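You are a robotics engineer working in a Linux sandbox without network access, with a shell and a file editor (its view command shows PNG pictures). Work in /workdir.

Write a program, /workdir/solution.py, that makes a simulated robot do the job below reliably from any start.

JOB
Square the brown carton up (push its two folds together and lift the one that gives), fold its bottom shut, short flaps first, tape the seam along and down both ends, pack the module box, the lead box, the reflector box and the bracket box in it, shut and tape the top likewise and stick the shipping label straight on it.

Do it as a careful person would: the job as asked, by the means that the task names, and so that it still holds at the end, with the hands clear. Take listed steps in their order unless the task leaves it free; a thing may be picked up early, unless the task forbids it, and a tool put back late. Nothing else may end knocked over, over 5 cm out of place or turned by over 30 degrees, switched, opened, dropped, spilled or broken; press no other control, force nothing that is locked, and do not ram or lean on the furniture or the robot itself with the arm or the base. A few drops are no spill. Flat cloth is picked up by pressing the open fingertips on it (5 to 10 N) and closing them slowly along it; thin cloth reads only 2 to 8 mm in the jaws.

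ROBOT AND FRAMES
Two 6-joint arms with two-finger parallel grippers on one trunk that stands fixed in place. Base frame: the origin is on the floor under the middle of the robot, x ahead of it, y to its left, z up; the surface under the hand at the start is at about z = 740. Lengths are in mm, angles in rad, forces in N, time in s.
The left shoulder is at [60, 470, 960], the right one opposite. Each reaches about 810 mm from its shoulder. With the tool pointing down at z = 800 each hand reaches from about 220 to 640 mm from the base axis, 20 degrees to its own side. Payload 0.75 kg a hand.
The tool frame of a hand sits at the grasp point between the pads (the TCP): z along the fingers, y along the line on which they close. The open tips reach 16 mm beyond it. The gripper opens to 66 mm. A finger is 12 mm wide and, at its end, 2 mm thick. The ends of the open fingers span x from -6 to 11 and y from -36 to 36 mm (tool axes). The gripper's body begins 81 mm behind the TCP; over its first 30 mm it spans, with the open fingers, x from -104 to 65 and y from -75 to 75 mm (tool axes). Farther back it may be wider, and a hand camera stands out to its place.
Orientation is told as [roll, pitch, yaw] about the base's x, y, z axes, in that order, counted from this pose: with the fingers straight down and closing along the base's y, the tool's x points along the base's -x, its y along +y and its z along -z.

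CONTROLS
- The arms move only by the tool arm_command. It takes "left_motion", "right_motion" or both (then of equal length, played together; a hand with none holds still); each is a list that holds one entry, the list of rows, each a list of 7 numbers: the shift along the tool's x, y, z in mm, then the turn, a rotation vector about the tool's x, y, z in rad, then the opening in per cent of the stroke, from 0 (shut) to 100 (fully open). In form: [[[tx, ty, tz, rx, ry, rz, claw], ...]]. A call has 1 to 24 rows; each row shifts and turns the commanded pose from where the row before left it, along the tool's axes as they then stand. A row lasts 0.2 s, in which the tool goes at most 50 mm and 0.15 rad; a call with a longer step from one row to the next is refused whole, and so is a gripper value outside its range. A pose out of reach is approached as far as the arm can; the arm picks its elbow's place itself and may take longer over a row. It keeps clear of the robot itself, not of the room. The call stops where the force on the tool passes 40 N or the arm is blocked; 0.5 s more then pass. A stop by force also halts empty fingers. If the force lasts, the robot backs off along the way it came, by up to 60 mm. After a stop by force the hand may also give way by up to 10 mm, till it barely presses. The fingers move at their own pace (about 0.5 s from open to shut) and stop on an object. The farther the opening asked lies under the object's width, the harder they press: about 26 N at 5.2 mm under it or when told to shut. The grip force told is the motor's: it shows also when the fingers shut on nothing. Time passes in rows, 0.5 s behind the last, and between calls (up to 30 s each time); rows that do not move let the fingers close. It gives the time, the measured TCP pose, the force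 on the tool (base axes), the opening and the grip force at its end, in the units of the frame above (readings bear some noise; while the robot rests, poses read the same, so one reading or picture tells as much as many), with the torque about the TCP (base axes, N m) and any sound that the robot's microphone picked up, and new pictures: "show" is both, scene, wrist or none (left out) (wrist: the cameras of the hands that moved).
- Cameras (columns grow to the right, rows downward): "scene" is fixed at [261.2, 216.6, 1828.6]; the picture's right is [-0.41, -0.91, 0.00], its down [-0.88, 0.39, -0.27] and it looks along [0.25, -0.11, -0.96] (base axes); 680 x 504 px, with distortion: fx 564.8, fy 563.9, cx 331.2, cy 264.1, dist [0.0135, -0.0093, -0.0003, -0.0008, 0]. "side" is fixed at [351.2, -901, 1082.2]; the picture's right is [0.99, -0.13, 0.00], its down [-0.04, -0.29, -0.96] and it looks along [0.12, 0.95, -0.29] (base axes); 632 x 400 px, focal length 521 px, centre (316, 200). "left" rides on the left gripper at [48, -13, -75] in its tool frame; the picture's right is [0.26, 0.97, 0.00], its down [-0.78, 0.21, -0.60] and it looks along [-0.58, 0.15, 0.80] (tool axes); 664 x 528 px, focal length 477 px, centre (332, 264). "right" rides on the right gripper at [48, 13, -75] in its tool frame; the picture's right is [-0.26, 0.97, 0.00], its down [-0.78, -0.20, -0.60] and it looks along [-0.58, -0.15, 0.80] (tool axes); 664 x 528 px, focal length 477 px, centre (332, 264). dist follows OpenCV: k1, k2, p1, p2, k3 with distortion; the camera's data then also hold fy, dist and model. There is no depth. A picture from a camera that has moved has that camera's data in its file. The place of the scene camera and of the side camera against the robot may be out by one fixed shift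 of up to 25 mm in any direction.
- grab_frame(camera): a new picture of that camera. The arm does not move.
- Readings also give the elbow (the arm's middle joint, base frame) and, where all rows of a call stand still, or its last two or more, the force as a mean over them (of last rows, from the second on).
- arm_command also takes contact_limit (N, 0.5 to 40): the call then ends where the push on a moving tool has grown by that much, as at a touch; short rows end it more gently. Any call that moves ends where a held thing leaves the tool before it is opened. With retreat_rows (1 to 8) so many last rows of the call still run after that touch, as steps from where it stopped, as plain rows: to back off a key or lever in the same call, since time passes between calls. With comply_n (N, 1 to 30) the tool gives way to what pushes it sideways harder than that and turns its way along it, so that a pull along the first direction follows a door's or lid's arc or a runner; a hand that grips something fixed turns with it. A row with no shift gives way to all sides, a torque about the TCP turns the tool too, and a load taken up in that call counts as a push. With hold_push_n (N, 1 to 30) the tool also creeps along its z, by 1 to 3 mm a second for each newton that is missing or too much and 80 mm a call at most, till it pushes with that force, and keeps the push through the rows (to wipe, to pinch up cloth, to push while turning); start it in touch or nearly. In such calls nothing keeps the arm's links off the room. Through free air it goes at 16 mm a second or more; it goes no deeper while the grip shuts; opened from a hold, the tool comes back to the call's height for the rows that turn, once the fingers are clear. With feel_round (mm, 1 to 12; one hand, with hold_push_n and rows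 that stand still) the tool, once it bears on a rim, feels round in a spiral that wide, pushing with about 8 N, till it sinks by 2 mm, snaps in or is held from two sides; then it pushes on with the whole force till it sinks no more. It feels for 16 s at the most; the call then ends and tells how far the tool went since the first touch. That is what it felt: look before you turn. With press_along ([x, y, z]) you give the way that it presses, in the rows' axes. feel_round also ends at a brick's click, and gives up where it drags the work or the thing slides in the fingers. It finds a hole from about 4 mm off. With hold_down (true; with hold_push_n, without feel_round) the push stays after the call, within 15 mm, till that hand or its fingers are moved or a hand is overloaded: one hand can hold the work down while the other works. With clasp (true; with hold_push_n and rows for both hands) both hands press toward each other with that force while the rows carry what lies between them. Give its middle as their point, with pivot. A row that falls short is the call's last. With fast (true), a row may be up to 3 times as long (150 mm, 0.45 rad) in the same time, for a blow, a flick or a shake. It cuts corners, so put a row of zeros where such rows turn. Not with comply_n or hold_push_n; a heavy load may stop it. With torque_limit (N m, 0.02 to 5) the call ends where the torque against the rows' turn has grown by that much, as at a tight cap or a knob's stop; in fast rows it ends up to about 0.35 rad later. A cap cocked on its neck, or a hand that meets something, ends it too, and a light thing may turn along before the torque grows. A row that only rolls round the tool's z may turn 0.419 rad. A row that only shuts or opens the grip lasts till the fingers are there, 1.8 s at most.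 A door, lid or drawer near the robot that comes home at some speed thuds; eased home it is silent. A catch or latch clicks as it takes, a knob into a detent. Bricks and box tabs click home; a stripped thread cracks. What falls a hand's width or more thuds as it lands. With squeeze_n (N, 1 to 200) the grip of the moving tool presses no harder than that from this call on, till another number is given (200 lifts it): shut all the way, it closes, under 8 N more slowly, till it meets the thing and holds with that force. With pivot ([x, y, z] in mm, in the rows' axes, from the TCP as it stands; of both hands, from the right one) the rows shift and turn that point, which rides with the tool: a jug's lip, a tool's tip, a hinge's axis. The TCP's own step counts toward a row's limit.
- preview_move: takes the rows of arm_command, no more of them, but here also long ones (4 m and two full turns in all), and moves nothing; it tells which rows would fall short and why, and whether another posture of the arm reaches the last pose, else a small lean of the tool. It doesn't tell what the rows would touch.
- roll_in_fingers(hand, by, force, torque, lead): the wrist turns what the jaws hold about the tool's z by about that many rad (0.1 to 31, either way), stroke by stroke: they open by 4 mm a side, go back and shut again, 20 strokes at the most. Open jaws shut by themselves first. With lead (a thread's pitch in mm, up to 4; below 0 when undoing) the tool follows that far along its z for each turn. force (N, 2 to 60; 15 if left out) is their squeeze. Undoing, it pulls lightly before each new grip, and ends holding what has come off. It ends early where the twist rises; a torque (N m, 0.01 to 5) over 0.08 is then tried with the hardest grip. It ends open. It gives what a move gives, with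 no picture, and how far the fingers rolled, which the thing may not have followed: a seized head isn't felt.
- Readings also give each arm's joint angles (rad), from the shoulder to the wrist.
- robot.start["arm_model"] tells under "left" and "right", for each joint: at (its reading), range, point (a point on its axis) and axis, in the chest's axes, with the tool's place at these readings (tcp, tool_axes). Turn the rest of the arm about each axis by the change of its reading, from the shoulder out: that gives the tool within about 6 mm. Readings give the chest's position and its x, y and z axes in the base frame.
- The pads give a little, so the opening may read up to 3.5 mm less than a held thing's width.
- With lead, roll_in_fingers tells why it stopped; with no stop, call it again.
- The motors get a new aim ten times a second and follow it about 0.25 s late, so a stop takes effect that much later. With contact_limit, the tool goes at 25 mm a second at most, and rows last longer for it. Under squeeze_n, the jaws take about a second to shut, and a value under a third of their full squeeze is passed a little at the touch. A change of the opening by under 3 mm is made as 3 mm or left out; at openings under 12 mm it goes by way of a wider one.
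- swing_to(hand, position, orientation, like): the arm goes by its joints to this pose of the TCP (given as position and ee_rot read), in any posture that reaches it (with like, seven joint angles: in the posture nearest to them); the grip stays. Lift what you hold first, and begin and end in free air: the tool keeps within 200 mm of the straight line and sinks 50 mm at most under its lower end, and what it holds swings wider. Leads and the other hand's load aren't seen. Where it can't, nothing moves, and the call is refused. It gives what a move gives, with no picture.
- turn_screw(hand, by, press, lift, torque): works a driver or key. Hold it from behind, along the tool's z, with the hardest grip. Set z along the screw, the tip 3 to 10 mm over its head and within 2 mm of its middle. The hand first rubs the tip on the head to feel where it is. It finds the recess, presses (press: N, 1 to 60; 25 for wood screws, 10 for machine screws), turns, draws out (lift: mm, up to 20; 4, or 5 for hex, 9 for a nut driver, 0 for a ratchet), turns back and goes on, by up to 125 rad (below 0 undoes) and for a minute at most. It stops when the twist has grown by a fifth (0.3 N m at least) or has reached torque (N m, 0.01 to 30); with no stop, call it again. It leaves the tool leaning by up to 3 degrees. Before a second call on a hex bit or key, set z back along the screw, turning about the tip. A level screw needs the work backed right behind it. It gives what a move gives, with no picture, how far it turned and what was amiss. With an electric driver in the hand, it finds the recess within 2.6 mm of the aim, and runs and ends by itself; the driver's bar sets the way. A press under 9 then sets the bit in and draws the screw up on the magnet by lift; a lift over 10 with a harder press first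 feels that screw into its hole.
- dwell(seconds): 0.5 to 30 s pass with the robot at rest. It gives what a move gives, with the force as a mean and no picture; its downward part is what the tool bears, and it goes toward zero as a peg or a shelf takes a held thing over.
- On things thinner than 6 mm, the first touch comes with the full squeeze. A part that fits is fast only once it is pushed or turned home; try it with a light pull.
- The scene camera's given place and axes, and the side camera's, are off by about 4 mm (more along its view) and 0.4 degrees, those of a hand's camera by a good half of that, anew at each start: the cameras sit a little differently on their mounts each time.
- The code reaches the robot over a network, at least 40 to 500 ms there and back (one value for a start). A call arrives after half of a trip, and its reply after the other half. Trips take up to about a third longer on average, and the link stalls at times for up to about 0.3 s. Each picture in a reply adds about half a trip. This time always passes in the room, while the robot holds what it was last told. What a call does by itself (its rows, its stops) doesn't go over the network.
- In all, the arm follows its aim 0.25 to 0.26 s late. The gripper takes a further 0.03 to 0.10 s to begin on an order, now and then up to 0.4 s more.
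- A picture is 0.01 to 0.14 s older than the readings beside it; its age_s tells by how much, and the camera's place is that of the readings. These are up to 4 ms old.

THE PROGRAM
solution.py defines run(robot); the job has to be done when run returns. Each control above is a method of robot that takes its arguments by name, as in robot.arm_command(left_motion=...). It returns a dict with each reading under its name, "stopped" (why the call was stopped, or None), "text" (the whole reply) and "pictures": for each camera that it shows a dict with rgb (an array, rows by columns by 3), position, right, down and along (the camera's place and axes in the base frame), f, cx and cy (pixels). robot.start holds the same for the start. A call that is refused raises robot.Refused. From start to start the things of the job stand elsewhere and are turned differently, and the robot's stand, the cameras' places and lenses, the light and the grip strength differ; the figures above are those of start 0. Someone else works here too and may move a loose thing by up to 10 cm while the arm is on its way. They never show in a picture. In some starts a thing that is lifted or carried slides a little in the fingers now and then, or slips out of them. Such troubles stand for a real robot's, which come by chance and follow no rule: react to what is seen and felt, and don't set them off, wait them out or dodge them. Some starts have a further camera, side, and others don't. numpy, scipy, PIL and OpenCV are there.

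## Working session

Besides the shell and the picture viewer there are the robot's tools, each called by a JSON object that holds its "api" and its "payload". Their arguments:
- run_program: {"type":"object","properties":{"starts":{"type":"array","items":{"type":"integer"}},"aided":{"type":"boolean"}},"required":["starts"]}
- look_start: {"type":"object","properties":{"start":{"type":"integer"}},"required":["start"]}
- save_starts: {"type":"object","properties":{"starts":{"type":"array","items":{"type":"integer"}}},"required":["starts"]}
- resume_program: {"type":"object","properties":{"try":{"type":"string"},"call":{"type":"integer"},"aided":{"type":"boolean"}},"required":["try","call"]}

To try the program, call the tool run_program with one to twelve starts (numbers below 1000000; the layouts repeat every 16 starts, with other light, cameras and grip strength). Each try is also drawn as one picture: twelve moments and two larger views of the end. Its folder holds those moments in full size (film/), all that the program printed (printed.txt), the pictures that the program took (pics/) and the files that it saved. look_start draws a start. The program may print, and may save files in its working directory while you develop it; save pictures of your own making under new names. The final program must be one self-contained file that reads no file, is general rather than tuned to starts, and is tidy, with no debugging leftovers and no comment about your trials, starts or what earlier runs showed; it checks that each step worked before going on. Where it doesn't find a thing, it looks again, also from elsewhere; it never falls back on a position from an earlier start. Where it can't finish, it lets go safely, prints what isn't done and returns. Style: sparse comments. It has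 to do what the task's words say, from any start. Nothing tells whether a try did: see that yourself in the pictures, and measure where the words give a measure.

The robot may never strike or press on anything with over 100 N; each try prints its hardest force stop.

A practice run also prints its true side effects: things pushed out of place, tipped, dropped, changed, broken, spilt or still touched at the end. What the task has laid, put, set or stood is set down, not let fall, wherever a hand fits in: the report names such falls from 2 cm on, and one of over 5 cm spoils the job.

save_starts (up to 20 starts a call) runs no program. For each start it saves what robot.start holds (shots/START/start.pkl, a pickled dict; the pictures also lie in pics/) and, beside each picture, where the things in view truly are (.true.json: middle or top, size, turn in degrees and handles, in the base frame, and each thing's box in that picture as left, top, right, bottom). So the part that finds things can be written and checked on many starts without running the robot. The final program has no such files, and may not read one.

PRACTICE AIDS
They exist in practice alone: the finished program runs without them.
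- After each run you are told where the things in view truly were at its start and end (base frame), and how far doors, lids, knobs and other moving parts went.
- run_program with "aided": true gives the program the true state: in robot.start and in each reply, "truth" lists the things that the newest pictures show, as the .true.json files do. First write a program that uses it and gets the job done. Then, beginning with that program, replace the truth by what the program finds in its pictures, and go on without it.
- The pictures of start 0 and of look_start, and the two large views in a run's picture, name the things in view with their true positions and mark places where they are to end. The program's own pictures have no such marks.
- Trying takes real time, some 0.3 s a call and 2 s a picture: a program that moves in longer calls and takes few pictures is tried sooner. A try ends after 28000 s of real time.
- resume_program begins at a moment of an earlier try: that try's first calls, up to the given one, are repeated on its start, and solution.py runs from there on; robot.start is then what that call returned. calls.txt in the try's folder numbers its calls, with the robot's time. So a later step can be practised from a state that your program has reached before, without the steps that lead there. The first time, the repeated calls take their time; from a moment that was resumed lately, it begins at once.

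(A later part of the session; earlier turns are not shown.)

```bash
cd /workdir && ls && wc -l src/*.py && cat tmp/dry.py && cat tmp/drop.py && cat src/dev.py
```

```text
__pycache__
build.sh
old
pics
rs.sh
runs
shots
solution.py
src
start0
tmp
   378 src/a_core.py
   280 src/b_room.py
   204 src/c_vision.py
   177 src/d_calib.py
   121 src/dev.py
   381 src/e_things.py
   207 src/e_zhandle.py
   344 src/f_square.py
   256 src/g_flaps.py
   385 src/h_tape.py
   177 src/i_pack.py
   143 src/j_label.py
    68 src/k_run.py
  3121 total
# kinematic dry run with perfect perception: python3 tmp/dry.py layouts...
import sys
exec(open('/workdir/tmp/lib.py').read())
TR = pickle.load(open('/workdir/tmp/layouts.pkl', 'rb'))
class Fake:
    class Refused(Exception): pass
    def __init__(s, n): s.start = pickle.load(open(f'/workdir/shots/{n}/start.pkl', 'rb')); s.t = 0; s.calls = 0
    def reply(s, **k):
        r = dict(time=s.t, stopped=None, text='heard: rip', pictures={}, truth=[])
        for a in RIG.arms:
            T = a.forward(a.aim); r[a.name + '_position'] = T[:3, 3]; r[a.name + '_ee_rot'] = Rotation.from_matrix(T[:3, :3] @ DOWN).as_euler('xyz'); r[a.name + '_joint angles'] = np.insert(a.aim, 2, 0)
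            w = 0
            for name, P in list(JOB.places.items()):
                if name == 'tape gun' and np.linalg.norm(apply(P, (-39, -18, 0)) - T[:3, 3]) < 15: w = 22
                if name in BOXES and distances([Solid(P, JOB.sizes[name])], T[:3, 3])[0] < 8 and s.open[a.name]: w = np.abs(T[:3, 1] @ P[:3, :3]) @ JOB.sizes[name]
            if a in JOB.held: w = a.width
            r[a.name + '_gripper_width'] = max(a.claw * .66, w); r[a.name + '_gripper_force'] = 26; r[a.name + '_contact_force'] = r[a.name + '_ft_torque'] = [0, 0, 0]
            s.open[a.name] = r[a.name + '_gripper_width'] > 10
        s.calls += 1
        return r
    open = dict(left=True, right=True)
    arm_command = swing_to = dwell = grab_frame = reply
def fake_survey(job, *expected, free=(), wanted=()):
    job.park()
    c = job.carton
    if c.lying and c.angle > 30: c.angle = 45.0
    if 'drawn' in vars(job): job.places[job.drawn[0]] = job.drawn[1]; del job.drawn
Job.survey = fake_survey; Job.glance = lambda job: None
Job.sight = lambda *a: True; Job.still_there = lambda *a: (1, 1)
Job.sight_carton = lambda job, view, expected, *a, **k: expected[0]
Rig.look = lambda *a: None
tape_on = lambda *a: np.ones(3)
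def seam_taped(job):
    job.n_seam = getattr(job, 'n_seam', 0) + 1
    return 0.0 if job.n_seam == 3 else 1.0
seen_inside = lambda *a: True
sight_label = lambda job, T: T
sight_roller = lambda job, **k: None
press_wall = lambda *a: (12, 7, 0)
Job.look_in_hand = lambda *a: None
_draw = draw_near
def draw_near(job, name):
    B = job.places[name]; job.drawn = (name, shifted(B, -75 * unit((B[:3, 3] - job.rig.left.shoulder) * (1, 1, 0)))); print('   (draw near)', name); _draw(job, name)
_slide, _take = slide_gun, take_box
def slide_gun(job, T): print('   (slide gun)', (flat_values(T) * (1, 1, 57.3)).round()); _slide(job, T)
_pb = Job.put_back
def put_back(job, arm):
    name = job.held[arm][0]; _pb(job, arm)
    if name != 'tape gun': print('   (aside)', name, (flat_values(job.places[name]) * (1, 1, 57.3)).round())
Job.put_back = put_back
def dry(n, verbose=False):
    global RIG, JOB
    robot = Fake(n % 16); RIG = Rig(robot); JOB = job = Job(RIG); L = TR[n]
    job.edge, job.board, job.carton = L['edge'], planar(*L['board']), Carton(planar(*L['carton']), angle=2.0, lying=True)
    job.span = L['span']; job.places = {k: v.copy() for k, v in L['places'].items()}; job.feeder = job.places['label']; job.gun_home = job.places['tape gun']
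    for a in RIG.arms: RIG.swing(a, parked(a))
    out = []
    for k, step in list(enumerate(FLAT_STEPS))[2:]:
        t = time.process_time(); c = robot.calls
        try: step[0](job, *step[1:])
        except Failed as e:
            print(n, 'FAILED', k, step[0].__name__, step[1:], e, [f'{f.name}:{f.lineno}' for f in traceback.extract_tb(e.__traceback__)][1:], _told(job.carton)); return job
        if verbose: print(' ', k, step[0].__name__, f'{time.process_time() - t:.1f}s {robot.calls - c} calls', _told(job.carton))
    stand_back(job)
    print(n, 'ok', robot.calls, 'calls', _told(job.carton), {k[:3]: v[:2, 3].round() for k, v in job.packed.items()})
    return job
if __name__ == '__main__':
    ns = [int(a) for a in sys.argv[1:]] or range(16)
    for n in ns: dry(n, len(ns) == 1); sys.stdout.flush()
def run(robot):
    seed = int(abs(robot.start['pictures']['scene']['position'][0]) * 1000) % 9973
    def then(job):
        rig = job.rig; rng = np.random.default_rng(seed); when = rng.choice([1, 2, 4, 6, 8, 9, 11, 25, 28, 31, 34, 37, 45, 50, 52]); count = [0]; _call = Rig.call
        def call(rig, name, **k):
            if rig.right in job.held and name in ('swing_to', 'arm_command') and count[0] is not None:
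                count[0] += 1
                names = [f.name for f in traceback.extract_stack()]
                if count[0] >= when or 'put_back' in names:
                    count[0] = None; print('DROP at', when, [n for n in names if n not in ('call', 'play', 'move')][-4:], 'TCP', rig.right.place()[:3, 3])
                    _call(rig, 'arm_command', right_motion=[[[0, 0, 0, 0, 0, 0, 60]] * 6]); _call(rig, 'arm_command', right_motion=[[[0, 0, 0, 0, 0, 0, 0]] * 3])
                    raise Failed('the held thing left the tool')
            return _call(rig, name, **k)
        Rig.call = call
        try: attempt(job, tape_seam, tries=1)
        except Failed: pass
        try: job.park()
        except Failed as e: print('park', e)
        snap(); print('GUN', [(t['centre'], t['yaw'], t['tilt']) for k, t in rig.robot.truth.items() if 'gun' in k]); checkpoint(job, '06_dropped')
        try: recover_gun(job); survey_seam(job, wanted=['tape gun']); print('RECOVERED', flat_values(job.places['tape gun']) * (1, 1, 57.3), job.places['tape gun'][2, 2], 'home', flat_values(job.gun_home) * (1, 1, 57.3))
        except Failed as e: print('NOT RECOVERED', e, [f'{f.name}:{f.lineno}' for f in traceback.extract_tb(e.__traceback__)][1:])
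        snap()
    quiet_run(robot, tries=3, until=6, then=then)


# ---- development harness
import os, pickle, time, json, traceback
np.set_printoptions(precision=1, suppress=True, linewidth=200)
class Counted:
    def __init__(self, robot):
        self._r = robot; self.n = 0; self.start = robot.start; self.Refused = robot.Refused; self.last = robot.start; self.truth = {}
    def __getattr__(self, name):
        f = getattr(self._r, name)
        def g(**k):
            try: r = f(**k)
            except self.Refused as e:
                print(f'   #{self.n} {name} REFUSED', str(e)[:140]); raise
            self.n += 1
            if 'time' in r: self.last = r
            extra = [l for l in r.get('text', '').split('\n') if l and not l.startswith(('time', 'left_', 'right_', 'chest', 'picture')) and 'joints allow' not in l and 'stops so far' not in l]
            if r.get('stopped'): extra.append('STOPPED ' + str(r['stopped']))
            if extra and name != 'grab_frame': print(f'   #{self.n} {name}:', ' | '.join(extra)[:200])
            if r.get('pictures'):
                self.truth = {t['name'].replace('brown carton ', ''): t for t in r.get('truth', [])}
            return r
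        return g
class _P(pickle.Pickler):
    def persistent_id(self, o):
        if isinstance(o, type) and globals().get(o.__name__) is o and o.__module__ == Counted.__module__: return 'cls:' + o.__name__
        if isinstance(o, Counted): return 'robot'
def checkpoint(job, name):
    robot = job.rig.robot
    _P(open(f'ck_{name}.pkl', 'wb')).dump((robot.n, job))
    print(f'== ck_{name}: call {robot.n} t {robot.last["time"]:.0f} cpu {time.process_time():.0f}')
def restore(robot, path):
    class U(pickle.Unpickler):
        def persistent_load(self, k): return robot if k == 'robot' else globals()[k[4:]]
    n, job = U(open('/workdir/runs/' + path, 'rb')).load()
    if robot is not None: robot.n = n
    if isinstance(job, Job):
        for k, v in vars(Job(job.rig)).items(): vars(job).setdefault(k, v)
    return job
def keep(name, obj): _P(open(name + '.pkl', 'wb')).dump((0, obj))
def report(arm, tag=''):
    r = RIG.robot.last; P = arm.place(); G = arm.goal()
    print(f'{tag} [{RIG.robot.n}] {arm.name} at', P[:3, 3], 'err', P[:3, 3] - G[:3, 3], 'F', r[arm.name + '_contact_force'], 'w', arm.width)
def snap(*cams):
    tr = {}
    for c in cams or ('scene', 'side'):
        try: RIG.call('grab_frame', camera=c); tr.update(RIG.robot.truth)
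        except RIG.robot.Refused: pass
    RIG.robot.truth = tr
def true_carton(T=None):
    T = T or RIG.robot.truth
    th = [t['now'] if 'back' not in k else 180 - t['now'] for k, t in T.items() if k.endswith('wall')]
    a = rad(th[0]) if th else np.pi / 2
    c, s = np.cos(a), np.sin(a)
    walls = dict(front=vec(0, 75 * c, -75 * s - 1.7), back=vec(0, -75 * c, 75 * s + 1.7), left=vec(0, 110 + 1.7 * s, 1.7 * c), right=vec(0, -110 - 1.7 * s, -1.7 * c))
    P, Q = [], []
    for k, t in T.items():
        w = k.split()
        if k == 'brown carton': P.append(walls['front']); Q.append(t['centre'])
        elif w[-1] == 'wall': P.append(walls[w[0]]); Q.append(t['centre'])
        elif w[-1] == 'flap': P.append(walls[w[0]] + EX * (50.5 if w[0] in ('front', 'back') else 46.5) * (1 if w[1] == 'top' else -1)); Q.append(t['pivot'])
    if len(P) < 3: return None, None
    P, Q = np.array(P), np.array(Q)
    R = Rotation.align_vectors(Q - Q.mean(0), P - P.mean(0))[0].as_matrix()
    return pose(Q.mean(0) - R @ P.mean(0), R), np.degrees(a)
def truth_line():
    T = RIG.robot.truth
    if not T: return ''
    C, th = true_carton()
    fl = ' '.join(f"{''.join(w[0] for w in k.split()[:2])}={t['now']:.0f}" for k, t in sorted(T.items()) if k.endswith('flap') and abs(t['now']) > 2)
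    if C is None: return ' | true ' + fl + str([(t['centre'], t['yaw'], t['tilt']) for k, t in T.items() if k == 'brown carton'])
    return f" | true {C[:3, 3].round()} az {wrap(azimuth_of(C[:3, 1]), 180):.0f} axis {(100 * C[:3, 0]).round().astype(int)} th {th:.0f} " + fl
def state(tag='', cams=('scene', 'side')):
    if cams: snap(*cams)
    print(f'{tag} [{RIG.robot.n}]' + truth_line())
def _told(c):
    return f"{c.place[:2, 3].round()} az {np.degrees(heading(c.place)):.0f} {'lying' if c.lying else round(c.level)} th {c.angle:.0f} short {c.short:.0f} long {c.long:.0f}"
_survey, _glance = Job.survey, Job.glance
def survey(job, *a, **k):
    before = dict(job.places)
    _survey(job, *a, **k)
    moved = [f'{n} {flat_values(T) * (1, 1, 57.3)}' for n, T in job.places.items() if n not in before or apart(before[n], T)[0] > 8]
    print(f'  survey [{job.rig.robot.n}]', _told(job.carton) + truth_line(), *moved)
def glance(job):
    _glance(job); print(f'  glance [{job.rig.robot.n}]' + truth_line())
Job.survey, Job.glance = survey, glance
_back_off = back_off
def back_off(job):
    r = job.rig.robot.last
    print('    misses', *(f"{a.name} {a.miss()} F {r.get(a.name + '_contact_force')} w {a.width}" for a in job.rig.arms))
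    _back_off(job)
FLAT_STEPS = [step for _, steps in STEPS for step in steps]
def quiet_run(robot, **k):
    import builtins, io
    global print
    log = open('log.txt', 'w'); short = []
    def print(*a):
        line = ' '.join(str(x) for x in a); log.write(line + '\n'); log.flush()
        if not line.startswith((' ', '==')) or 'STOPPED' in line or 'thud' in line: short.append(line[:170])
    dev_run(robot, **k)
    builtins.print('\n'.join(short[:4] + short[4:][-5:]))
def dev_run(robot, resume=None, until=99, tries=2, then=None):
    global RIG
    robot = Counted(robot)
    job = restore(robot, resume) if resume else Job(Rig(robot))
    RIG = job.rig
    first = int(resume.split('ck_')[1][:2]) + 1 if resume else 0
    try:
        for k, step in list(enumerate(FLAT_STEPS))[first:until + 1]:
            attempt(job, *step, tries=tries)
            checkpoint(job, f'{k:02d}_{step[0].__name__}')
        if then: then(job)
        if until >= len(FLAT_STEPS): stand_back(job)
    except Exception as e:
        print('GAVE UP', repr(e), [f'{f.name}:{f.lineno}' for f in traceback.extract_tb(e.__traceback__)][2:])
        checkpoint(job, 'failed'); state('end')
    return job
_withdraw_gun = withdraw_gun
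def withdraw_gun(job):
    _withdraw_gun(job); snap('scene', 'left'); t = job.rig.robot.truth.get('red tape gun'); arm = job.rig.right
    if t: print('   gun centre in nominal gun frame', apply(GUN_HOLD @ inv(arm.place()), t['centre']), 'w', arm.width, 'tilt', t.get('tilt'))
```

```bash
cd /workdir && sed -i 's/^    open = dict(left=True, right=True)$/    open = dict(left=True, right=True); truth = {}/' tmp/dry.py && head -c 1500 tmp/lib.py && echo ---- && cat build.sh && (timeout 300 python3 tmp/dry.py 0 2>&1 | tail -30)
```

```text
import glob
for _f in sorted(glob.glob('/workdir/src/[a-z]_*.py')) + ['/workdir/src/dev.py']: exec(compile(open(_f).read(), _f, 'exec'))
def bgr(a): return np.clip(a, 0, 255).astype(np.uint8)[..., ::-1].copy()
def show(ims, cols, sc=1):
    ims=[cv2.resize(i,None,fx=sc,fy=sc,interpolation=cv2.INTER_AREA) for i in ims]
    H=max(i.shape[0] for i in ims); W=max(i.shape[1] for i in ims)
    ims=[cv2.copyMakeBorder(i,0,H-i.shape[0],0,W-i.shape[1],0) for i in ims]
    while len(ims)%cols: ims.append(np.zeros_like(ims[0]))
    cv2.imwrite('/workdir/tmp/m.png',np.vstack([np.hstack(ims[i:i+cols]) for i in range(0,len(ims),cols)]))
def load_view(job, path, opening=None):
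    """A stored picture as Rig.look would give it."""
    from PIL import Image
    path = path if path.startswith('/') else '/workdir/runs/' + path
    pic = json.load(open(path[:-4] + '.json')); pic['rgb'] = np.asarray(Image.open(path).convert('RGB'))
    name = path[:-4].split('_')[-1]; arm = dict(left=job.rig.left, right=job.rig.right).get(name)
    old = Rig.call; Rig.call = lambda *a, **k: dict(pictures={name: pic})
    try: v = job.rig.look(arm)
    finally: Rig.call = old
    if opening is not None: v.opening = opening
    return v
def overlay(view, solids, mask=None, hidden=None, colour=(0, 255, 0)):
    im = bgr(view.rgb)
    if hidden is not None: im[hidden] = im[hidden] // 2 + (60, 0, 0)
    if mask is not None: cv2.drawContours(im, cv2.findContours(np.uint8(mask), cv2.RETR_LIST, cv2.CHAIN_APPROX_NONE)[0],----
#!/bin/bash
# usage: build.sh [extra dev file]
cd /workdir; cat src/[a-z]_*.py > solution.py
if [ -n "$1" ]; then cat src/dev.py "$@" >> solution.py; fi
python3 -m py_compile solution.py
   (slide gun) [ 500. -300.    0.]
  2 open_flat 15.3s 62 calls [468.  85.] az 0 lying th 45 short 0 long 0
  3 stand_up 0.3s 15 calls [420.  45.] az -91 177 th 57 short 0 long 0
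  4 make_square 0.5s 20 calls [402.  45.] az 69 177 th 90 short 0 long 0
  5 fold_short_flaps 0.4s 18 calls [402.  45.] az 69 177 th 90 short 88 long 0
  6 fold_long_flaps 4.5s 39 calls [387. -10.] az -36 177 th 90 short 88 long 52
  7 tape_seam 0.8s 69 calls [387. -10.] az -36 177 th 90 short 88 long 90
  8 turn_over 1.0s 38 calls [387.  38.] az -10 103 th 90 short 0 long 0
  9 spread_flaps 0.2s 18 calls [387.  38.] az -10 103 th 90 short 0 long -50
  10 pack 0.3s 17 calls [387.  38.] az -10 103 th 90 short 0 long -50
  11 shove_module 0.2s 11 calls [387.  38.] az -10 103 th 90 short 0 long -50
  12 pack 0.3s 20 calls [387.  38.] az -10 103 th 90 short 0 long -50
  13 pack 0.2s 21 calls [387.  38.] az -10 103 th 90 short 0 long -50
  14 pack 0.3s 21 calls [387.  38.] az -10 103 th 90 short 0 long -50
  15 fold_short_flaps 1.3s 43 calls [387. -10.] az -55 103 th 90 short 88 long -50
  16 fold_long_flaps 9.9s 34 calls [387. -10.] az -36 103 th 90 short 88 long 52
  17 tape_seam 0.7s 68 calls [387. -10.] az -36 103 th 90 short 88 long 90
  18 stick_label 0.6s 46 calls [387. -10.] az -36 103 th 90 short 88 long 90
   (slide gun) [ 470. -245.   14.]
  19 return_gun 0.1s 11 calls [387. -10.] az -36 103 th 90 short 88 long 90
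0 ok 573 calls [387. -10.] az -36 103 th 90 short 88 long 90 {'mod': array([ 0., 44.]), 'lea': array([  0., -36.]), 'ref': array([  0., -30.]), 'bra': array([  0., -30.])}
```

```bash
cd /workdir && cat src/a_core.py
```

```text
"""Squares up, tapes, packs, shuts and labels the shipping carton with two soft arms."""
from itertools import combinations, product

import cv2
import numpy as np
from scipy.ndimage import gaussian_filter1d, map_coordinates
from scipy.optimize import least_squares
from scipy.spatial.transform import Rotation

TABLE = 740.0
EX, EY, EZ = np.eye(3)
DOWN = np.diag([-1.0, 1.0, -1.0])
rad = np.radians


class Failed(Exception):
    """A step could not be done."""


def check(condition, trouble):
    if not condition:
        raise Failed(trouble)


# ---------------------------------------------------------------- geometry

def vec(*values):
    return np.array(values, float)


def unit(v):
    return np.asarray(v, float) / np.linalg.norm(v)


def wrap(angle, period=2 * np.pi):
    return (angle + period / 2) % period - period / 2


def rot_x(a):
    c, s = np.cos(a), np.sin(a)
    return np.array([[1, 0, 0], [0, c, -s], [0, s, c]])


def rot_y(a):
    c, s = np.cos(a), np.sin(a)
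    return np.array([[c, 0, s], [0, 1, 0], [-s, 0, c]])


def rot_z(a):
    c, s = np.cos(a), np.sin(a)
    return np.array([[c, -s, 0], [s, c, 0], [0, 0, 1]])


def from_rotvec(v):
    return cv2.Rodrigues(np.array(v, float))[0]


def to_rotvec(R):
    return Rotation.from_matrix(R).as_rotvec()


def pose(p=(0, 0, 0), R=np.eye(3)):
    T = np.eye(4)
    T[:3, :3], T[:3, 3] = R, p
    return T


def inv(T):
    return pose(-T[:3, :3].T @ T[:3, 3], T[:3, :3].T)


def apply(T, points):
    return np.asarray(points, float) @ T[:3, :3].T + T[:3, 3]


def shifted(T, d):
    return pose(T[:3, 3] + d, T[:3, :3])


def nudged(T, x):
    """T moved by x[:3] and turned about its own origin by x[3:], both in base axes."""
    return pose(T[:3, 3] + x[:3], from_rotvec(x[3:6]) @ T[:3, :3])


def planar(x, y, yaw, z=TABLE):
    return pose((x, y, z), rot_z(yaw))


def heading(T):
    return np.arctan2(T[1, 0], T[0, 0])


def azimuth_of(direction):
    return np.degrees(np.arctan2(direction[1], direction[0]))


def blend(A, B, t):
    turn = to_rotvec(A[:3, :3].T @ B[:3, :3])
    return pose(A[:3, 3] + t * (B[:3, 3] - A[:3, 3]), A[:3, :3] @ from_rotvec(t * turn))


def apart(A, B):
    return np.linalg.norm(A[:3, 3] - B[:3, 3]), np.linalg.norm(to_rotvec(A[:3, :3].T @ B[:3, :3]))


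def tool_axes(along, across):
    """Tool orientation with the fingers along `along`, closing as near along `across` as can be."""
    z = unit(along)
    x = unit(np.cross(across, z))
    return np.column_stack([x, np.cross(z, x), z])


def line(A, B, step=20.0, turn=0.09):
    """Poses from A (left out) to B."""
    d, a = apart(A, B)
    n = max(1, int(np.ceil(max(d / step, a / turn))))
    return [blend(A, B, (k + 1) / n) for k in range(n)]


def through(poses, step=20.0, turn=0.09):
    return [T for A, B in zip(poses, poses[1:]) for T in line(A, B, step, turn)]


# ---------------------------------------------------------------- arms

UPPER, FORE, HAND, CRANK = 305.9, 300.0, 199.7, 0.1974
LOW = vec(-3.054, -1.815, 0.035, -3.054, -1.832, -3.054)
HIGH = vec(3.054, 1.221, 3.106, 3.054, 2.199, 3.054)
STROKE = 66.0
TIP = vec(3, 0, 16)
# mass (kg) of upper arm, forearm, wrist and hand
MASSES = (0.8, 0.85, 0.15, 0.75)
# joint stiffness in N m per rad
STIFFNESS = vec(155, 210, 300, 80, 120, 30)


def margin(q):
    return min((q - LOW).min(), (HIGH - q).min())


class Arm:
    """Kinematics of one arm, its calibration, and what it was last told."""

    def __init__(self, name, start):
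        self.name = name
        self.side = 1 if name == "left" else -1
        model = start["arm_model"][name]
        self.shoulder = vec(*model["point"][1]) + start["chest position"]
        self.calibrate(np.zeros(18))
        self.read(start)
        self.q = np.delete(model["at"], 2)
        self.aim, self.way, self.trim = self.q.copy(), np.zeros(6), np.zeros(6)
        self.told = self.forward(self.q)
        self.claw = 100.0
        self.load = []
        self.carried = np.zeros((0, 3))
        self.mount = inv(self.told) @ camera_pose(start["pictures"][name])

    def calibrate(self, x):
        """x: joint zeros, shift and turn of the arm's foot, shift and turn of its camera."""
        self.zero = x[:6]
        self.foot = pose(self.shoulder + x[6:9], from_rotvec(x[9:12])) @ pose(-self.shoulder)
        self.lens = pose(x[12:15], from_rotvec(x[15:18]))

    def read(self, reply):
        self.q = np.delete(reply[self.name + "_joint angles"], 2)
        R = Rotation.from_euler("xyz", reply[self.name + "_ee_rot"]).as_matrix() @ DOWN
        for q in self.backward(pose(reply[self.name + "_position"], R)):
            if np.abs(wrap(q - self.q)).max() < 0.05:
                self.q = self.q + wrap(q - self.q)
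        self.width, self.squeeze = reply[self.name + "_gripper_width"], reply[self.name + "_gripper_force"]
        self.force = vec(*reply[self.name + "_contact_force"])

    def links(self, q):
        """Joint axes, elbow, wrist and tool orientation of the nominal arm."""
        m = -self.side
        A = rot_z(m * q[0])
        B = A @ rot_y(q[1] + q[2])
        C = B @ rot_z(m * q[3])
        R = C @ rot_y(q[4]) @ rot_z(m * q[5])
        elbow = self.shoulder + UPPER * (A @ rot_y(q[1] + CRANK))[:, 2]
        axes = np.array([m * EZ, A[:, 1], A[:, 1], m * B[:, 2], C[:, 1], m * R[:, 2]])
        return axes, elbow, elbow + FORE * B[:, 2], R

    def forward(self, q):
        _, _, wrist, R = self.links(q)
        return pose(wrist + HAND * R[:, 2], R)

    def backward(self, T):
        m = -self.side
        d = T[:3, 3] - HAND * T[:3, 2] - self.shoulder
        c = (d @ d - UPPER ** 2 - FORE ** 2) / (2 * UPPER * FORE)
        if abs(c) > 1:
            return []
        bend = np.arccos(c)
        lean = np.arctan2(np.hypot(d[0], d[1]), d[2]) - np.arctan2(FORE * np.sin(bend), UPPER + FORE * c)
        yaw = np.arctan2(d[1], d[0])
        M = (rot_z(yaw) @ rot_y(lean + bend)).T @ T[:3, :3]
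        return [vec(m * yaw, lean - CRANK, bend + CRANK, m * np.arctan2(s * M[1, 2], s * M[0, 2]),
                    s * np.arccos(np.clip(M[2, 2], -1, 1)), m * np.arctan2(s * M[2, 1], -s * M[2, 0]))
                for s in (1, -1)]

    def place(self, q=None):
        """True pose of the tool at these joint readings."""
        return self.foot @ self.forward((self.q if q is None else q) + self.zero)

    def goal(self):
        return self.place(self.aim)

    def miss(self):
        """How far the fingertips rest from their aim."""
        return apply(self.place(), TIP) - apply(self.goal(), TIP)

    def postures(self, T):
        return [q - self.zero for q in self.backward(inv(self.foot) @ T)]

    def solve(self, T, near):
        """The joint readings for a true pose that go on from `near`; None if out of reach."""
        found = [near + wrap(q - near) for q in self.postures(T)]
        if not found:
            return None
        q = min(found, key=lambda q: np.abs(q - near).sum())
        # At the wrist's dead point the forearm need not roll.
        roll = (q[3] - near[3]) * (abs(q[4]) < 0.05)
        return q + (0, 0, 0, -roll, q[4] * (np.cos(roll) - 1), roll)

    def torque(self, q, force, point, first=5):
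        """Joint torques (N m) from a force at a point carried by joint `first`."""
        axes, elbow, wrist, _ = self.links(q)
        centres = np.array([self.shoulder, self.shoulder, elbow, wrist, wrist, wrist])
        t = (axes * np.cross(point - centres, force)).sum(1) / 1000
        t[first + 1:] = 0
        return t

    def lag(self, q, way):
        """How far each joint rests from its command, by gravity and by friction against `way`."""
        _, elbow, wrist, R = self.links(q)
        centres = (0.3 * self.shoulder + 0.7 * elbow, 0.4 * elbow + 0.6 * wrist,
                   wrist + 40 * R[:, 2], wrist + R @ (-12, 0, 100))
        t = sum(self.torque(q, -9.81 * m * EZ, c, j) for m, c, j in zip(MASSES, centres, (1, 2, 4, 5)))
        sag = vec(0, 0.23 + 0.145 * t[1], 0.25, 0.57 * t[3], 0.47 * t[4], 0)
        return rad(sag - way * vec(0.19, 0.51 + 0.078 * t[1], 0.52, 0.2, 0.25, 0.22))

    def command_for(self, q, load=()):
        """Takes q as the next aim and gives the angles to tell; a load is (force, point in the tool)."""
        self.way = np.clip(self.way + (q - self.aim) / rad(0.07), -1, 1)
        self.aim = q
        T = self.forward(q)
        bend = sum(self.torque(q, f, apply(T, p)) for f, p in (*self.load, *load)) / STIFFNESS
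        told = q - self.lag(q, self.way) - bend + self.trim
        return np.clip(told, LOW + vec(0, 0, CRANK + 0.03, 0, 0, 0), HIGH)


def camera_pose(picture):
    return pose(picture["position"], Rotation.from_matrix(
        np.column_stack([picture["right"], picture["down"], picture["along"]])).as_matrix())


class Rig:
    """Moves the arms along true poses and takes calibrated pictures."""

    def __init__(self, robot):
        self.robot = robot
        self.left, self.right = Arm("left", robot.start), Arm("right", robot.start)
        self.arms = (self.left, self.right)
        self.scene_error = np.zeros(6)
        self.white = {}
        self.heard = ""

    def call(self, name, **arguments):
        reply = getattr(self.robot, name)(**arguments)
        self.heard += " ".join(row for row in reply["text"].splitlines() if row.startswith("heard"))
        if "left_position" in reply:
            for arm in self.arms:
                arm.read(reply)
        return reply

    def other(self, arm):
        return self.right if arm is self.left else self.left

    def swing(self, arm, q):
        """A move through free air to these joint readings; False if the robot refuses it."""
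        before = arm.aim, arm.way, arm.trim
        arm.trim = np.zeros(6)
        told = arm.command_for(q)
        T = arm.forward(told)
        try:
            reply = self.call("swing_to", hand=arm.name, position=T[:3, 3].tolist(),
                              orientation=Rotation.from_matrix(T[:3, :3] @ DOWN).as_euler("xyz").tolist(),
                              like=np.insert(told, 2, 0).tolist())
        except self.robot.Refused:
            arm.aim, arm.way, arm.trim = before
            return False
        arm.told = T
        if reply["stopped"]:
            self.resume(arm)
            raise Failed(reply["stopped"])
        return True

    def resume(self, arm):
        """After a stop, the command lies where the tool has got to."""
        arm.aim, arm.way, arm.trim = arm.q.copy(), np.zeros(6), np.zeros(6)
        arm.told = arm.forward(arm.q)

    def play(self, paths, openings=None, loads=None, **options):
        """Plays true poses, a row each, on one arm or both. openings and loads go by arm and row."""
        n = max(len(path) for path in paths.values())
        told = {}
        for arm, path in paths.items():
            qs = [arm.aim]
            for T in list(path) + [path[-1]] * (n - len(path)):
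                q = arm.solve(T, qs[-1])
                if q is None or margin(q) < -0.03:
                    raise Failed(f"the {arm.name} hand cannot reach {T[:3, 3].round()}")
                qs.append(q)
            told[arm] = qs[1:]
        for arm, qs in told.items():
            extra = (loads or {}).get(arm, [()] * n)
            told[arm] = [arm.forward(arm.command_for(q, e)) for q, e in zip(qs, extra)]
        rows = {arm: [] for arm in paths}
        for k in range(n):
            steps = [apart(arm.told, told[arm][k]) for arm in paths]
            parts = max(1, int(np.ceil(max(max(d / 48, a / 0.145) for d, a in steps))))
            for arm in paths:
                begin = arm.told
                if openings:
                    arm.claw = float(min(100, 100 * openings[arm][k] / STROKE))
                for j in range(parts):
                    T = blend(begin, told[arm][k], (j + 1) / parts)
                    D = inv(arm.told) @ T
                    rows[arm].append([*D[:3, 3].tolist(), *to_rotvec(D[:3, :3]).tolist(), arm.claw])
                    arm.told = T
        total = len(next(iter(rows.values())))
        size = int(np.ceil(total / np.ceil(total / 24)))
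        for k in range(0, total, size):
            reply = self.call("arm_command", **{arm.name + "_motion": [r[k:k + size]] for arm, r in rows.items()}, **options)
            if reply["stopped"]:
                for arm in paths:
                    self.resume(arm)
                raise Failed(reply["stopped"])

    def move(self, arm, *poses, step=25.0, turn=0.1, **options):
        self.play({arm: through([arm.goal(), *poses], step, turn)}, **options)

    def wait(self, seconds):
        for _ in range(int(np.ceil(seconds / 30))):
            self.call("dwell", seconds=min(seconds, 30))

    def grip(self, arm, opening):
        """Opens or shuts the fingers to so many mm and gives the width they come to."""
        arm.claw = float(np.clip(100 * opening / STROKE, 0, 100))
        self.call("arm_command", **{arm.name + "_motion": [[[0, 0, 0, 0, 0, 0, arm.claw]] * 3]})
        return arm.width

    def settle(self, *arms, within=1.5, rounds=3):
        """Trims the commands till the free arms rest on their aims."""
        for _ in range(rounds):
            off = [arm for arm in arms if apart(arm.place(), arm.goal())[0] > within]
            if not off:
                break
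            for arm in off:
                error = arm.aim - arm.q
                arm.trim = arm.trim + np.clip(error, -0.06, 0.06) * np.abs(arm.way)
                arm.way = np.where(np.abs(error) > rad(0.04), np.sign(error), arm.way)
            self.play({arm: [arm.goal()] for arm in off})

    def look(self, arm=None):
        """A picture from an arm's camera or, with no arm, from the scene camera."""
        name = arm.name if arm else "scene"
        picture = self.call("grab_frame", camera=name)["pictures"][name]
        view = View(picture, self.white.get(name), arm)
        if arm:
            view.q = arm.solve(arm.foot @ view.T @ inv(arm.mount), arm.q)
            view.q = arm.q if view.q is None else view.q + arm.zero
            view.T = arm.place(view.q) @ arm.lens @ arm.mount
        else:
            view.T = nudged(view.T, self.scene_error)
        return view
```

```bash
cd /workdir && ./build.sh tmp/drop.py && cat src/b_room.py && cat src/k_run.py
```

```text
# ---------------------------------------------------------------- room to move

RING = np.array([(np.cos(a), np.sin(a)) for a in rad(np.arange(7.5, 360, 15))])


def beyond(a, b):
    """The signed distance from a corner, given the distances from its two sides."""
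    return np.where((a > 0) & (b > 0), np.sqrt(a * a + b * b), np.maximum(a, b))


class Solid:
    """A box about the origin of T, its upright edges rounded off by `radius`."""

    def __init__(self, T, size, radius=0.0):
        self.T, self.size, self.radius = T, vec(*size), radius

    def corners(self):
        ring = RING if self.radius else RING[3::6]
        ring = np.sign(ring) * (self.size[:2] / 2 - self.radius) + self.radius * ring
        return apply(self.T, [(x, y, z * self.size[2] / 2) for z in (-1, 1) for x, y in ring])

    def points(self, spacing=22):
        return apply(self.T, block(*[(-half, half) for half in self.size / 2], spacing))


def surface(solids):
    return np.vstack([solid.corners() if solid.radius else solid.points(30) for solid in solids])


def distances(solids, points):
    """For each point, its signed distance from the nearest solid."""
    T, half = np.array([s.T for s in solids], np.float32), np.array([s.size / 2 for s in solids], np.float32)
    radius = np.array([[s.radius] for s in solids], np.float32)
    local = T[:, :3, :3].transpose(0, 2, 1) @ (np.float32(points).reshape(-1, 3).T - T[:, :3, 3:])
    x, y, z = (np.abs(local) - half[..., None]).transpose(1, 0, 2)
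    return beyond(beyond(x + radius, y + radius) - radius, z).min(0)


def block(xs, ys, zs, spacing=22):
    axes = [np.linspace(a, b, 2 + int(abs(b - a) / spacing)) for a, b in (xs, ys, zs)]
    return np.stack(np.meshgrid(*axes), -1).reshape(-1, 3)


BODY = np.vstack([block((-21, 21), (-76, 76), (-98, -75)), block((24, 64), (-24, 24), (-92, -73)),
                  block((-108, -40), (-22, 22), (-136, -99)), block((-38, 30), (-25, 25), (-215, -110), 35)])
PLATE = Solid(pose((-20, 0, 808)), (400, 1300, 50))
TOP = Solid(pose((600, 0, TABLE - 50)), (1000, 3000, 100))


def finger_points(opening, spared=0.0):
    """Points on both fingers, leaving out the last `spared` mm."""
    points = []
    for back in np.linspace(spared, 66, 6):
        t = back / 66
        for x in (-3 - 23 * t, 3, 9 + 18 * t):
            for y in (opening / 2 + 8 * t, opening / 2 + 2.5 + 27 * t):
                points += [(x, y, 16 - back), (x, -y, 16 - back)]
    return np.array(points)


OPEN_HAND, SHUT_HAND = (np.vstack([BODY, finger_points(opening)]) for opening in (STROKE, 0))


def room(poses, points, solids):
    """The least distance between the solids and these points of a tool at these poses."""
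    return float(distances(solids, np.vstack([apply(T, points) for T in poses])).min())


def tip_at(point, R, tip=TIP):
    """The tool pose that has this tip at this point."""
    return pose(vec(*point) - R @ tip, R)


def posture_for(arm, poses, near=None, bend=0):
    """The posture at the first pose from which the arm passes through them all with most to spare; bend: the wrist's sign."""
    best = (-1.0, None)
    for first in arm.postures(poses[0]):
        q, spare = first, 1.0 if bend * first[4] >= 0 else -1.0
        for T in poses:
            last, q = q, arm.solve(T, q)
            if q is None:
                spare = -1.0
                break
            spare = min(spare, margin(q), 0.6 * (q[2] - 0.33), 0.7 - np.abs(q - last).max(),
                        0.09 + abs(q[4]) * (q[4] * last[4] > 0))
        if near is not None:
            way = np.abs(first - near).sum()
            spare = max(spare - 0.01 * way, min(spare - 0.04, 0.0) - 0.001 * way)
        if spare > best[0]:
            best = (spare, first)
    return best


def lean(azimuth, tilt):
    """A direction `tilt` degrees off straight down, toward `azimuth` degrees."""
    a, t = rad(azimuth), rad(tilt)
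    return vec(np.sin(t) * np.cos(a), np.sin(t) * np.sin(a), -np.cos(t))


def stance(azimuth, tilt, roll=0.0):
    """Tool axes for a leaning hand; with no roll its fingers lie side by side, the camera underneath."""
    return tool_axes(lean(azimuth, tilt), vec(-np.sin(rad(azimuth)), np.cos(rad(azimuth)), 0)) @ rot_z(rad(roll))


def touch(point, normal, R, out=0.0):
    """The pose in which shut fingertips meet a face at this point."""
    return tip_at(point + normal * (out + np.abs(normal @ R)[:2] @ (6, 2.25)), R)


def rate(arm, options, points, solids, enough=20.0, moving=(), bend=0):
    """Of (cost, poses, tag) options, the one that the arm passes best: its whole cost, tag and first posture."""
    ranked = []
    for cost, poses, tag in options:
        if np.linalg.norm(np.array(poses)[:, :3] @ (0, 0, -HAND, 1) - arm.shoulder, axis=1).max() > UPPER + FORE + 10:
            continue
        clear = min(room(poses, points, solids), room(poses, OPEN_HAND, [PLATE]),
                    *(room([T], points, there) for T, there in zip(poses, moving)))
        if clear > 4:
            ranked.append((cost + 2 * max(0.0, 1 - clear / enough) ** 2, poses, tag))
    best = None
    for cost, poses, tag in sorted(ranked, key=lambda option: option[0]):
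        if best and cost > best[0]:
            break
        spare, q = posture_for(arm, poses[:1] + through(poses, 20, 0.15), arm.aim, bend)
        cost += 3 * max(0.0, 1 - spare / 0.25) ** 2
        if spare > -0.02 and (best is None or cost < best[0]):
            best = (cost, tag, q)
    check(best, f"the {arm.name} hand finds no way to get there")
    return best


def choose(*arguments):
    return rate(*arguments)[1:]


def cheapest(plan, candidates, tried=30):
    """Of (least cost, candidate) pairs, the result of the plan that costs least; plan gives (cost, result)."""
    best, trouble = None, Failed("there is no room")
    for least, candidate in sorted(candidates, key=lambda pair: pair[0])[:tried]:
        if best and least > best[0] - 0.2:
            break
        try:
            cost, result = plan(candidate)
        except Failed as why:
            trouble = why
            continue
        if best is None or least + cost < best[0]:
            best = (least + cost, result)
    if best is None:
        raise trouble
    return best[1]


def hand_solids(T, opening):
    return [Solid(T @ pose((3, 0, 2)), (26, opening + 20, 28)), Solid(T @ pose((0, 0, -42)), (54, opening + 56, 64)),
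            Solid(T @ pose((0, 0, -86)), (44, 154, 26)), Solid(T @ pose((44, 0, -83)), (44, 50, 24)),
            Solid(T @ pose((-50, 0, -117)), (122, 48, 42)), Solid(T @ pose((0, 0, -165)), (70, 70, 110), 20)]


def arm_solids(arm):
    _, elbow, wrist, _ = arm.links(arm.aim)
    fore = pose((elbow + wrist) / 2, tool_axes(wrist - elbow, vec(0.3, 1, 0.1)))
    upper = pose((elbow + arm.shoulder) / 2, tool_axes(elbow - arm.shoulder, vec(0.3, 1, 0.1)))
    return [Solid(fore, (70, 70, FORE + 50), 30), Solid(upper, (80, 80, UPPER + 50), 30),
            *hand_solids(arm.goal(), arm.width)]


def clearance(arm, q, points, solids):
    """The least room that the hand, what it carries and the forearm have in this posture."""
    _, elbow, wrist, R = arm.links(q + arm.zero)
    P = np.vstack([points @ R.T + wrist + HAND * R[:, 2], np.linspace(elbow, wrist, 7)])
    least = distances(solids, apply(arm.foot, P))
    return min(least[:-7].min(), least[-7:].min() - 38)


def displaced(arm, q, shift, back=0.0):
    found = arm.solve(shifted(arm.place(q) @ pose((0, 0, -back)), shift), q)
    fits = found is not None and margin(found) > 0 and found[2] > min(0.65, q[2] - 0.02) and np.abs(found - q).max() < 1.2
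    return found if fits else None


def escape(arm, q, room_at, want):
    """Postures that lead from q out of a tight place by its widest passage."""
    steps = [tuple(d) for d in block((-1, 1), (-1, 1), (0, 1), 1.1)]
    ahead, seen = [(room_at(q), room_at(q), (0, 0, 0), [q])], {(0, 0, 0)}
    while ahead and len(seen) < 900:
        ahead.sort(key=lambda node: node[0] + 0.1 * node[1])
        least, here, cell, way = ahead.pop()
        if here >= want:
            return way
        for near in {tuple(np.add(cell, step)) for step in steps} - seen:
            seen.add(near)
            found = displaced(arm, q, 12 * vec(*near))
            there = 0 if found is None else room_at(found)
            if there > min(6, least - 2) and found is not None:
                ahead.append((min(least, there), there, near, way + [found]))
    return [q]


def route(arm, start, goal, room_at, want, tries):
    """Postures that lead from start to goal by straight joint moves with room to spare, or None."""
    def tool(q):
        return arm.forward(q)[:3, 3]

    ends = [(tool(q), min(room_at(q), want) - 4) for q in (start, goal)]

    def free(a, b):
        n = 2 + int(np.abs((b - a) * (620, 620, 500, 200, 250, 110)).sum() / 35)
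        for t in sorted(np.linspace(0, 1, n), key=lambda t: abs(t - 0.5)):
            q = a + t * (b - a)
            if room_at(q) < min([want] + [least + 0.15 * np.linalg.norm(tool(q) - p) for p, least in ends]):
                return False
        return True

    if free(start, goal):
        return [goal]
    lifts = [(60, 0), (0, 70), (120, 30), (60, 110), (200, 60), (280, 110)]
    outs, ins = ([end] + [q for q in (displaced(arm, end, up * EZ, back) for up, back in lifts) if q is not None and free(end, q)]
                 for end in (start, goal))
    pairs = sorted(((i, j) for i in range(len(outs)) for j in range(len(ins))), key=sum)
    for i, j in pairs[1:]:
        if free(outs[i], ins[j]):
            return [outs[i]] * (i > 0) + [ins[j]] * (j > 0) + [goal]
    rng = np.random.default_rng(0)
    for _ in range(tries):
        a, b = outs[rng.integers(len(outs))], ins[rng.integers(len(ins))]
        via = a + rng.uniform(0.2, 0.8, 6) * (b - a) + rng.normal(0, 0.3, 6) - vec(0, 0.3, 0, 0, 0, 0)
        if margin(via) > 0.05 and via[2] > 0.65 and free(a, via) and free(via, b):
            return [a, via, b, goal]
    return None


def glide(rig, arm, goal):
    """Goes to a posture by rows, squarely across the wrist's dead point where that lies between. Tells whether it gets there."""
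    stops = [arm.aim, goal]
    if arm.aim[4] * goal[4] < 0:
        middle = arm.aim + (goal - arm.aim) * arm.aim[4] / (arm.aim[4] - goal[4])
        stops[1:1] = [middle + np.copysign(0.15, q[4]) * np.eye(6)[4] for q in stops]
    elif abs(arm.aim[4]) < 0.15:
        stops[1:1] = [arm.aim + np.copysign(0.15, goal[4]) * np.eye(6)[4]]
    rig.play({arm: [arm.place(q) for a, b in zip(stops, stops[1:])
                    for q in np.linspace(a, b, 2 + int(np.abs(b - a).max() / 0.1))[1:]]})
    if np.abs(arm.q - goal).max() < 0.4:
        return True
    rig.resume(arm)
    return False


def travel(rig, arm, goal, solids, level=False):
    """Takes the arm through free air to a posture, if need be with its fingers level. Tells whether it gets there."""
    points = np.vstack([BODY, finger_points(max(arm.width, arm.claw * STROKE / 100)), arm.carried])
    other = arm_solids(rig.other(arm))
    solids = [*solids, PLATE, TOP, *other]
    check(clearance(arm, goal, points, other) > 0, f"the other arm is in the {arm.name} arm's way")

    def room_at(q):
        return min(clearance(arm, q, points, solids), 400 * (0.36 - level * abs(arm.links(q)[3][2, 2])))

    for loose, want, tries in ((-1e3, 28, 0), (40, 28, 150), (40, 12, 250)):
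        out, into = (escape(arm, q, room_at, loose) for q in (arm.aim, goal))
        way = route(arm, out[-1], into[-1], room_at, want, tries)
        if way:
            break
    check(way, f"the {arm.name} arm finds no free way")
    if out[1:]:
        rig.play({arm: [arm.place(q) for q in out[1:]]})
    for q in way:
        first = arm.aim
        n = int(np.ceil(np.abs((q - first) * (1, 1, 1, 0.6, 0.8, 0.3)).max() / 0.7 - 1e-3))
        for k in range(1, n + 1):
            between = first + (q - first) * k / n
            if k < n and abs(between[4]) < 0.15:
                between[4] = np.copysign(0.15, between[4])
            if not (rig.swing(arm, between) or glide(rig, arm, between)):
                return False
    if into[1:]:
        rig.play({arm: [arm.place(q) for q in into[-2::-1]]})
    return True


# ---------------------------------------------------------------- the whole job

def back_off(job):
    """Takes each hand away from what it may be touching."""
    rig = job.rig
    for arm in rig.arms:
        if arm in job.held and job.held[arm][0] != "label" and arm.width < 12:
            job.lose(arm)
        arm.load = arm.load[:1] * (arm in job.held)
        here, solids = arm.place(), job.solids() + [job.carton.bulk()] if job.board is not None else []
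        if room([here], np.vstack([OPEN_HAND, arm.carried]), solids + [TOP]) < 25:
            for back, up in ((45, 45), (45, 10), (20, 40), (15, 0)):
                try:
                    rig.move(arm, here @ pose((0, 0, -back / 3)), shifted(here @ pose((0, 0, -back)), up * EZ), step=8)
                    break
                except (Failed, rig.robot.Refused):
                    continue


def attempt(job, step, *arguments, tries=4):
    for left in range(tries, 0, -1):
        try:
            for arm in [arm for arm, (name, _) in job.held.items() if name != "label"]:
                job.put_back(arm)
            return step(job, *arguments)
        except Exception as trouble:
            print(f"{step.__name__.replace('_', ' ')}: {trouble}")
            back_off(job)
            if left == 1:
                raise


def stand_back(job):
    """Leaves both hands empty and clear."""
    for arm in job.rig.arms:
        try:
            if arm in job.held:
                job.put_back(arm)
            if job.board is not None:
                job.park(arm)
        except Exception as trouble:
            print(f"standing back: {trouble}")


STEPS = [("finding the things", [(calibrate,), (take_stock,)]),
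         ("squaring the carton", [(open_flat,), (stand_up,), (make_square,)]),
         ("shutting the bottom", [(fold_short_flaps,), (fold_long_flaps,)]),
         ("taping the bottom", [(tape_seam,)]),
         ("packing", [(turn_over,), (spread_flaps,), (pack, "module box"), (shove_module,),
                      (pack, "lead box"), (pack, "reflector box"), (pack, "bracket box")]),
         ("shutting the top", [(fold_short_flaps,), (fold_long_flaps,)]),
         ("taping the top", [(tape_seam,)]),
         ("labelling", [(stick_label,)]),
         ("putting the tape gun back", [(return_gun,)])]


def run(robot):
    job = Job(Rig(robot))
    for n, (_, steps) in enumerate(STEPS):
        try:
            for step in steps:
                attempt(job, *step)
        except Exception:
            print("Not done:", ", ".join(name for name, _ in STEPS[n:]))
            break
    stand_back(job)
```

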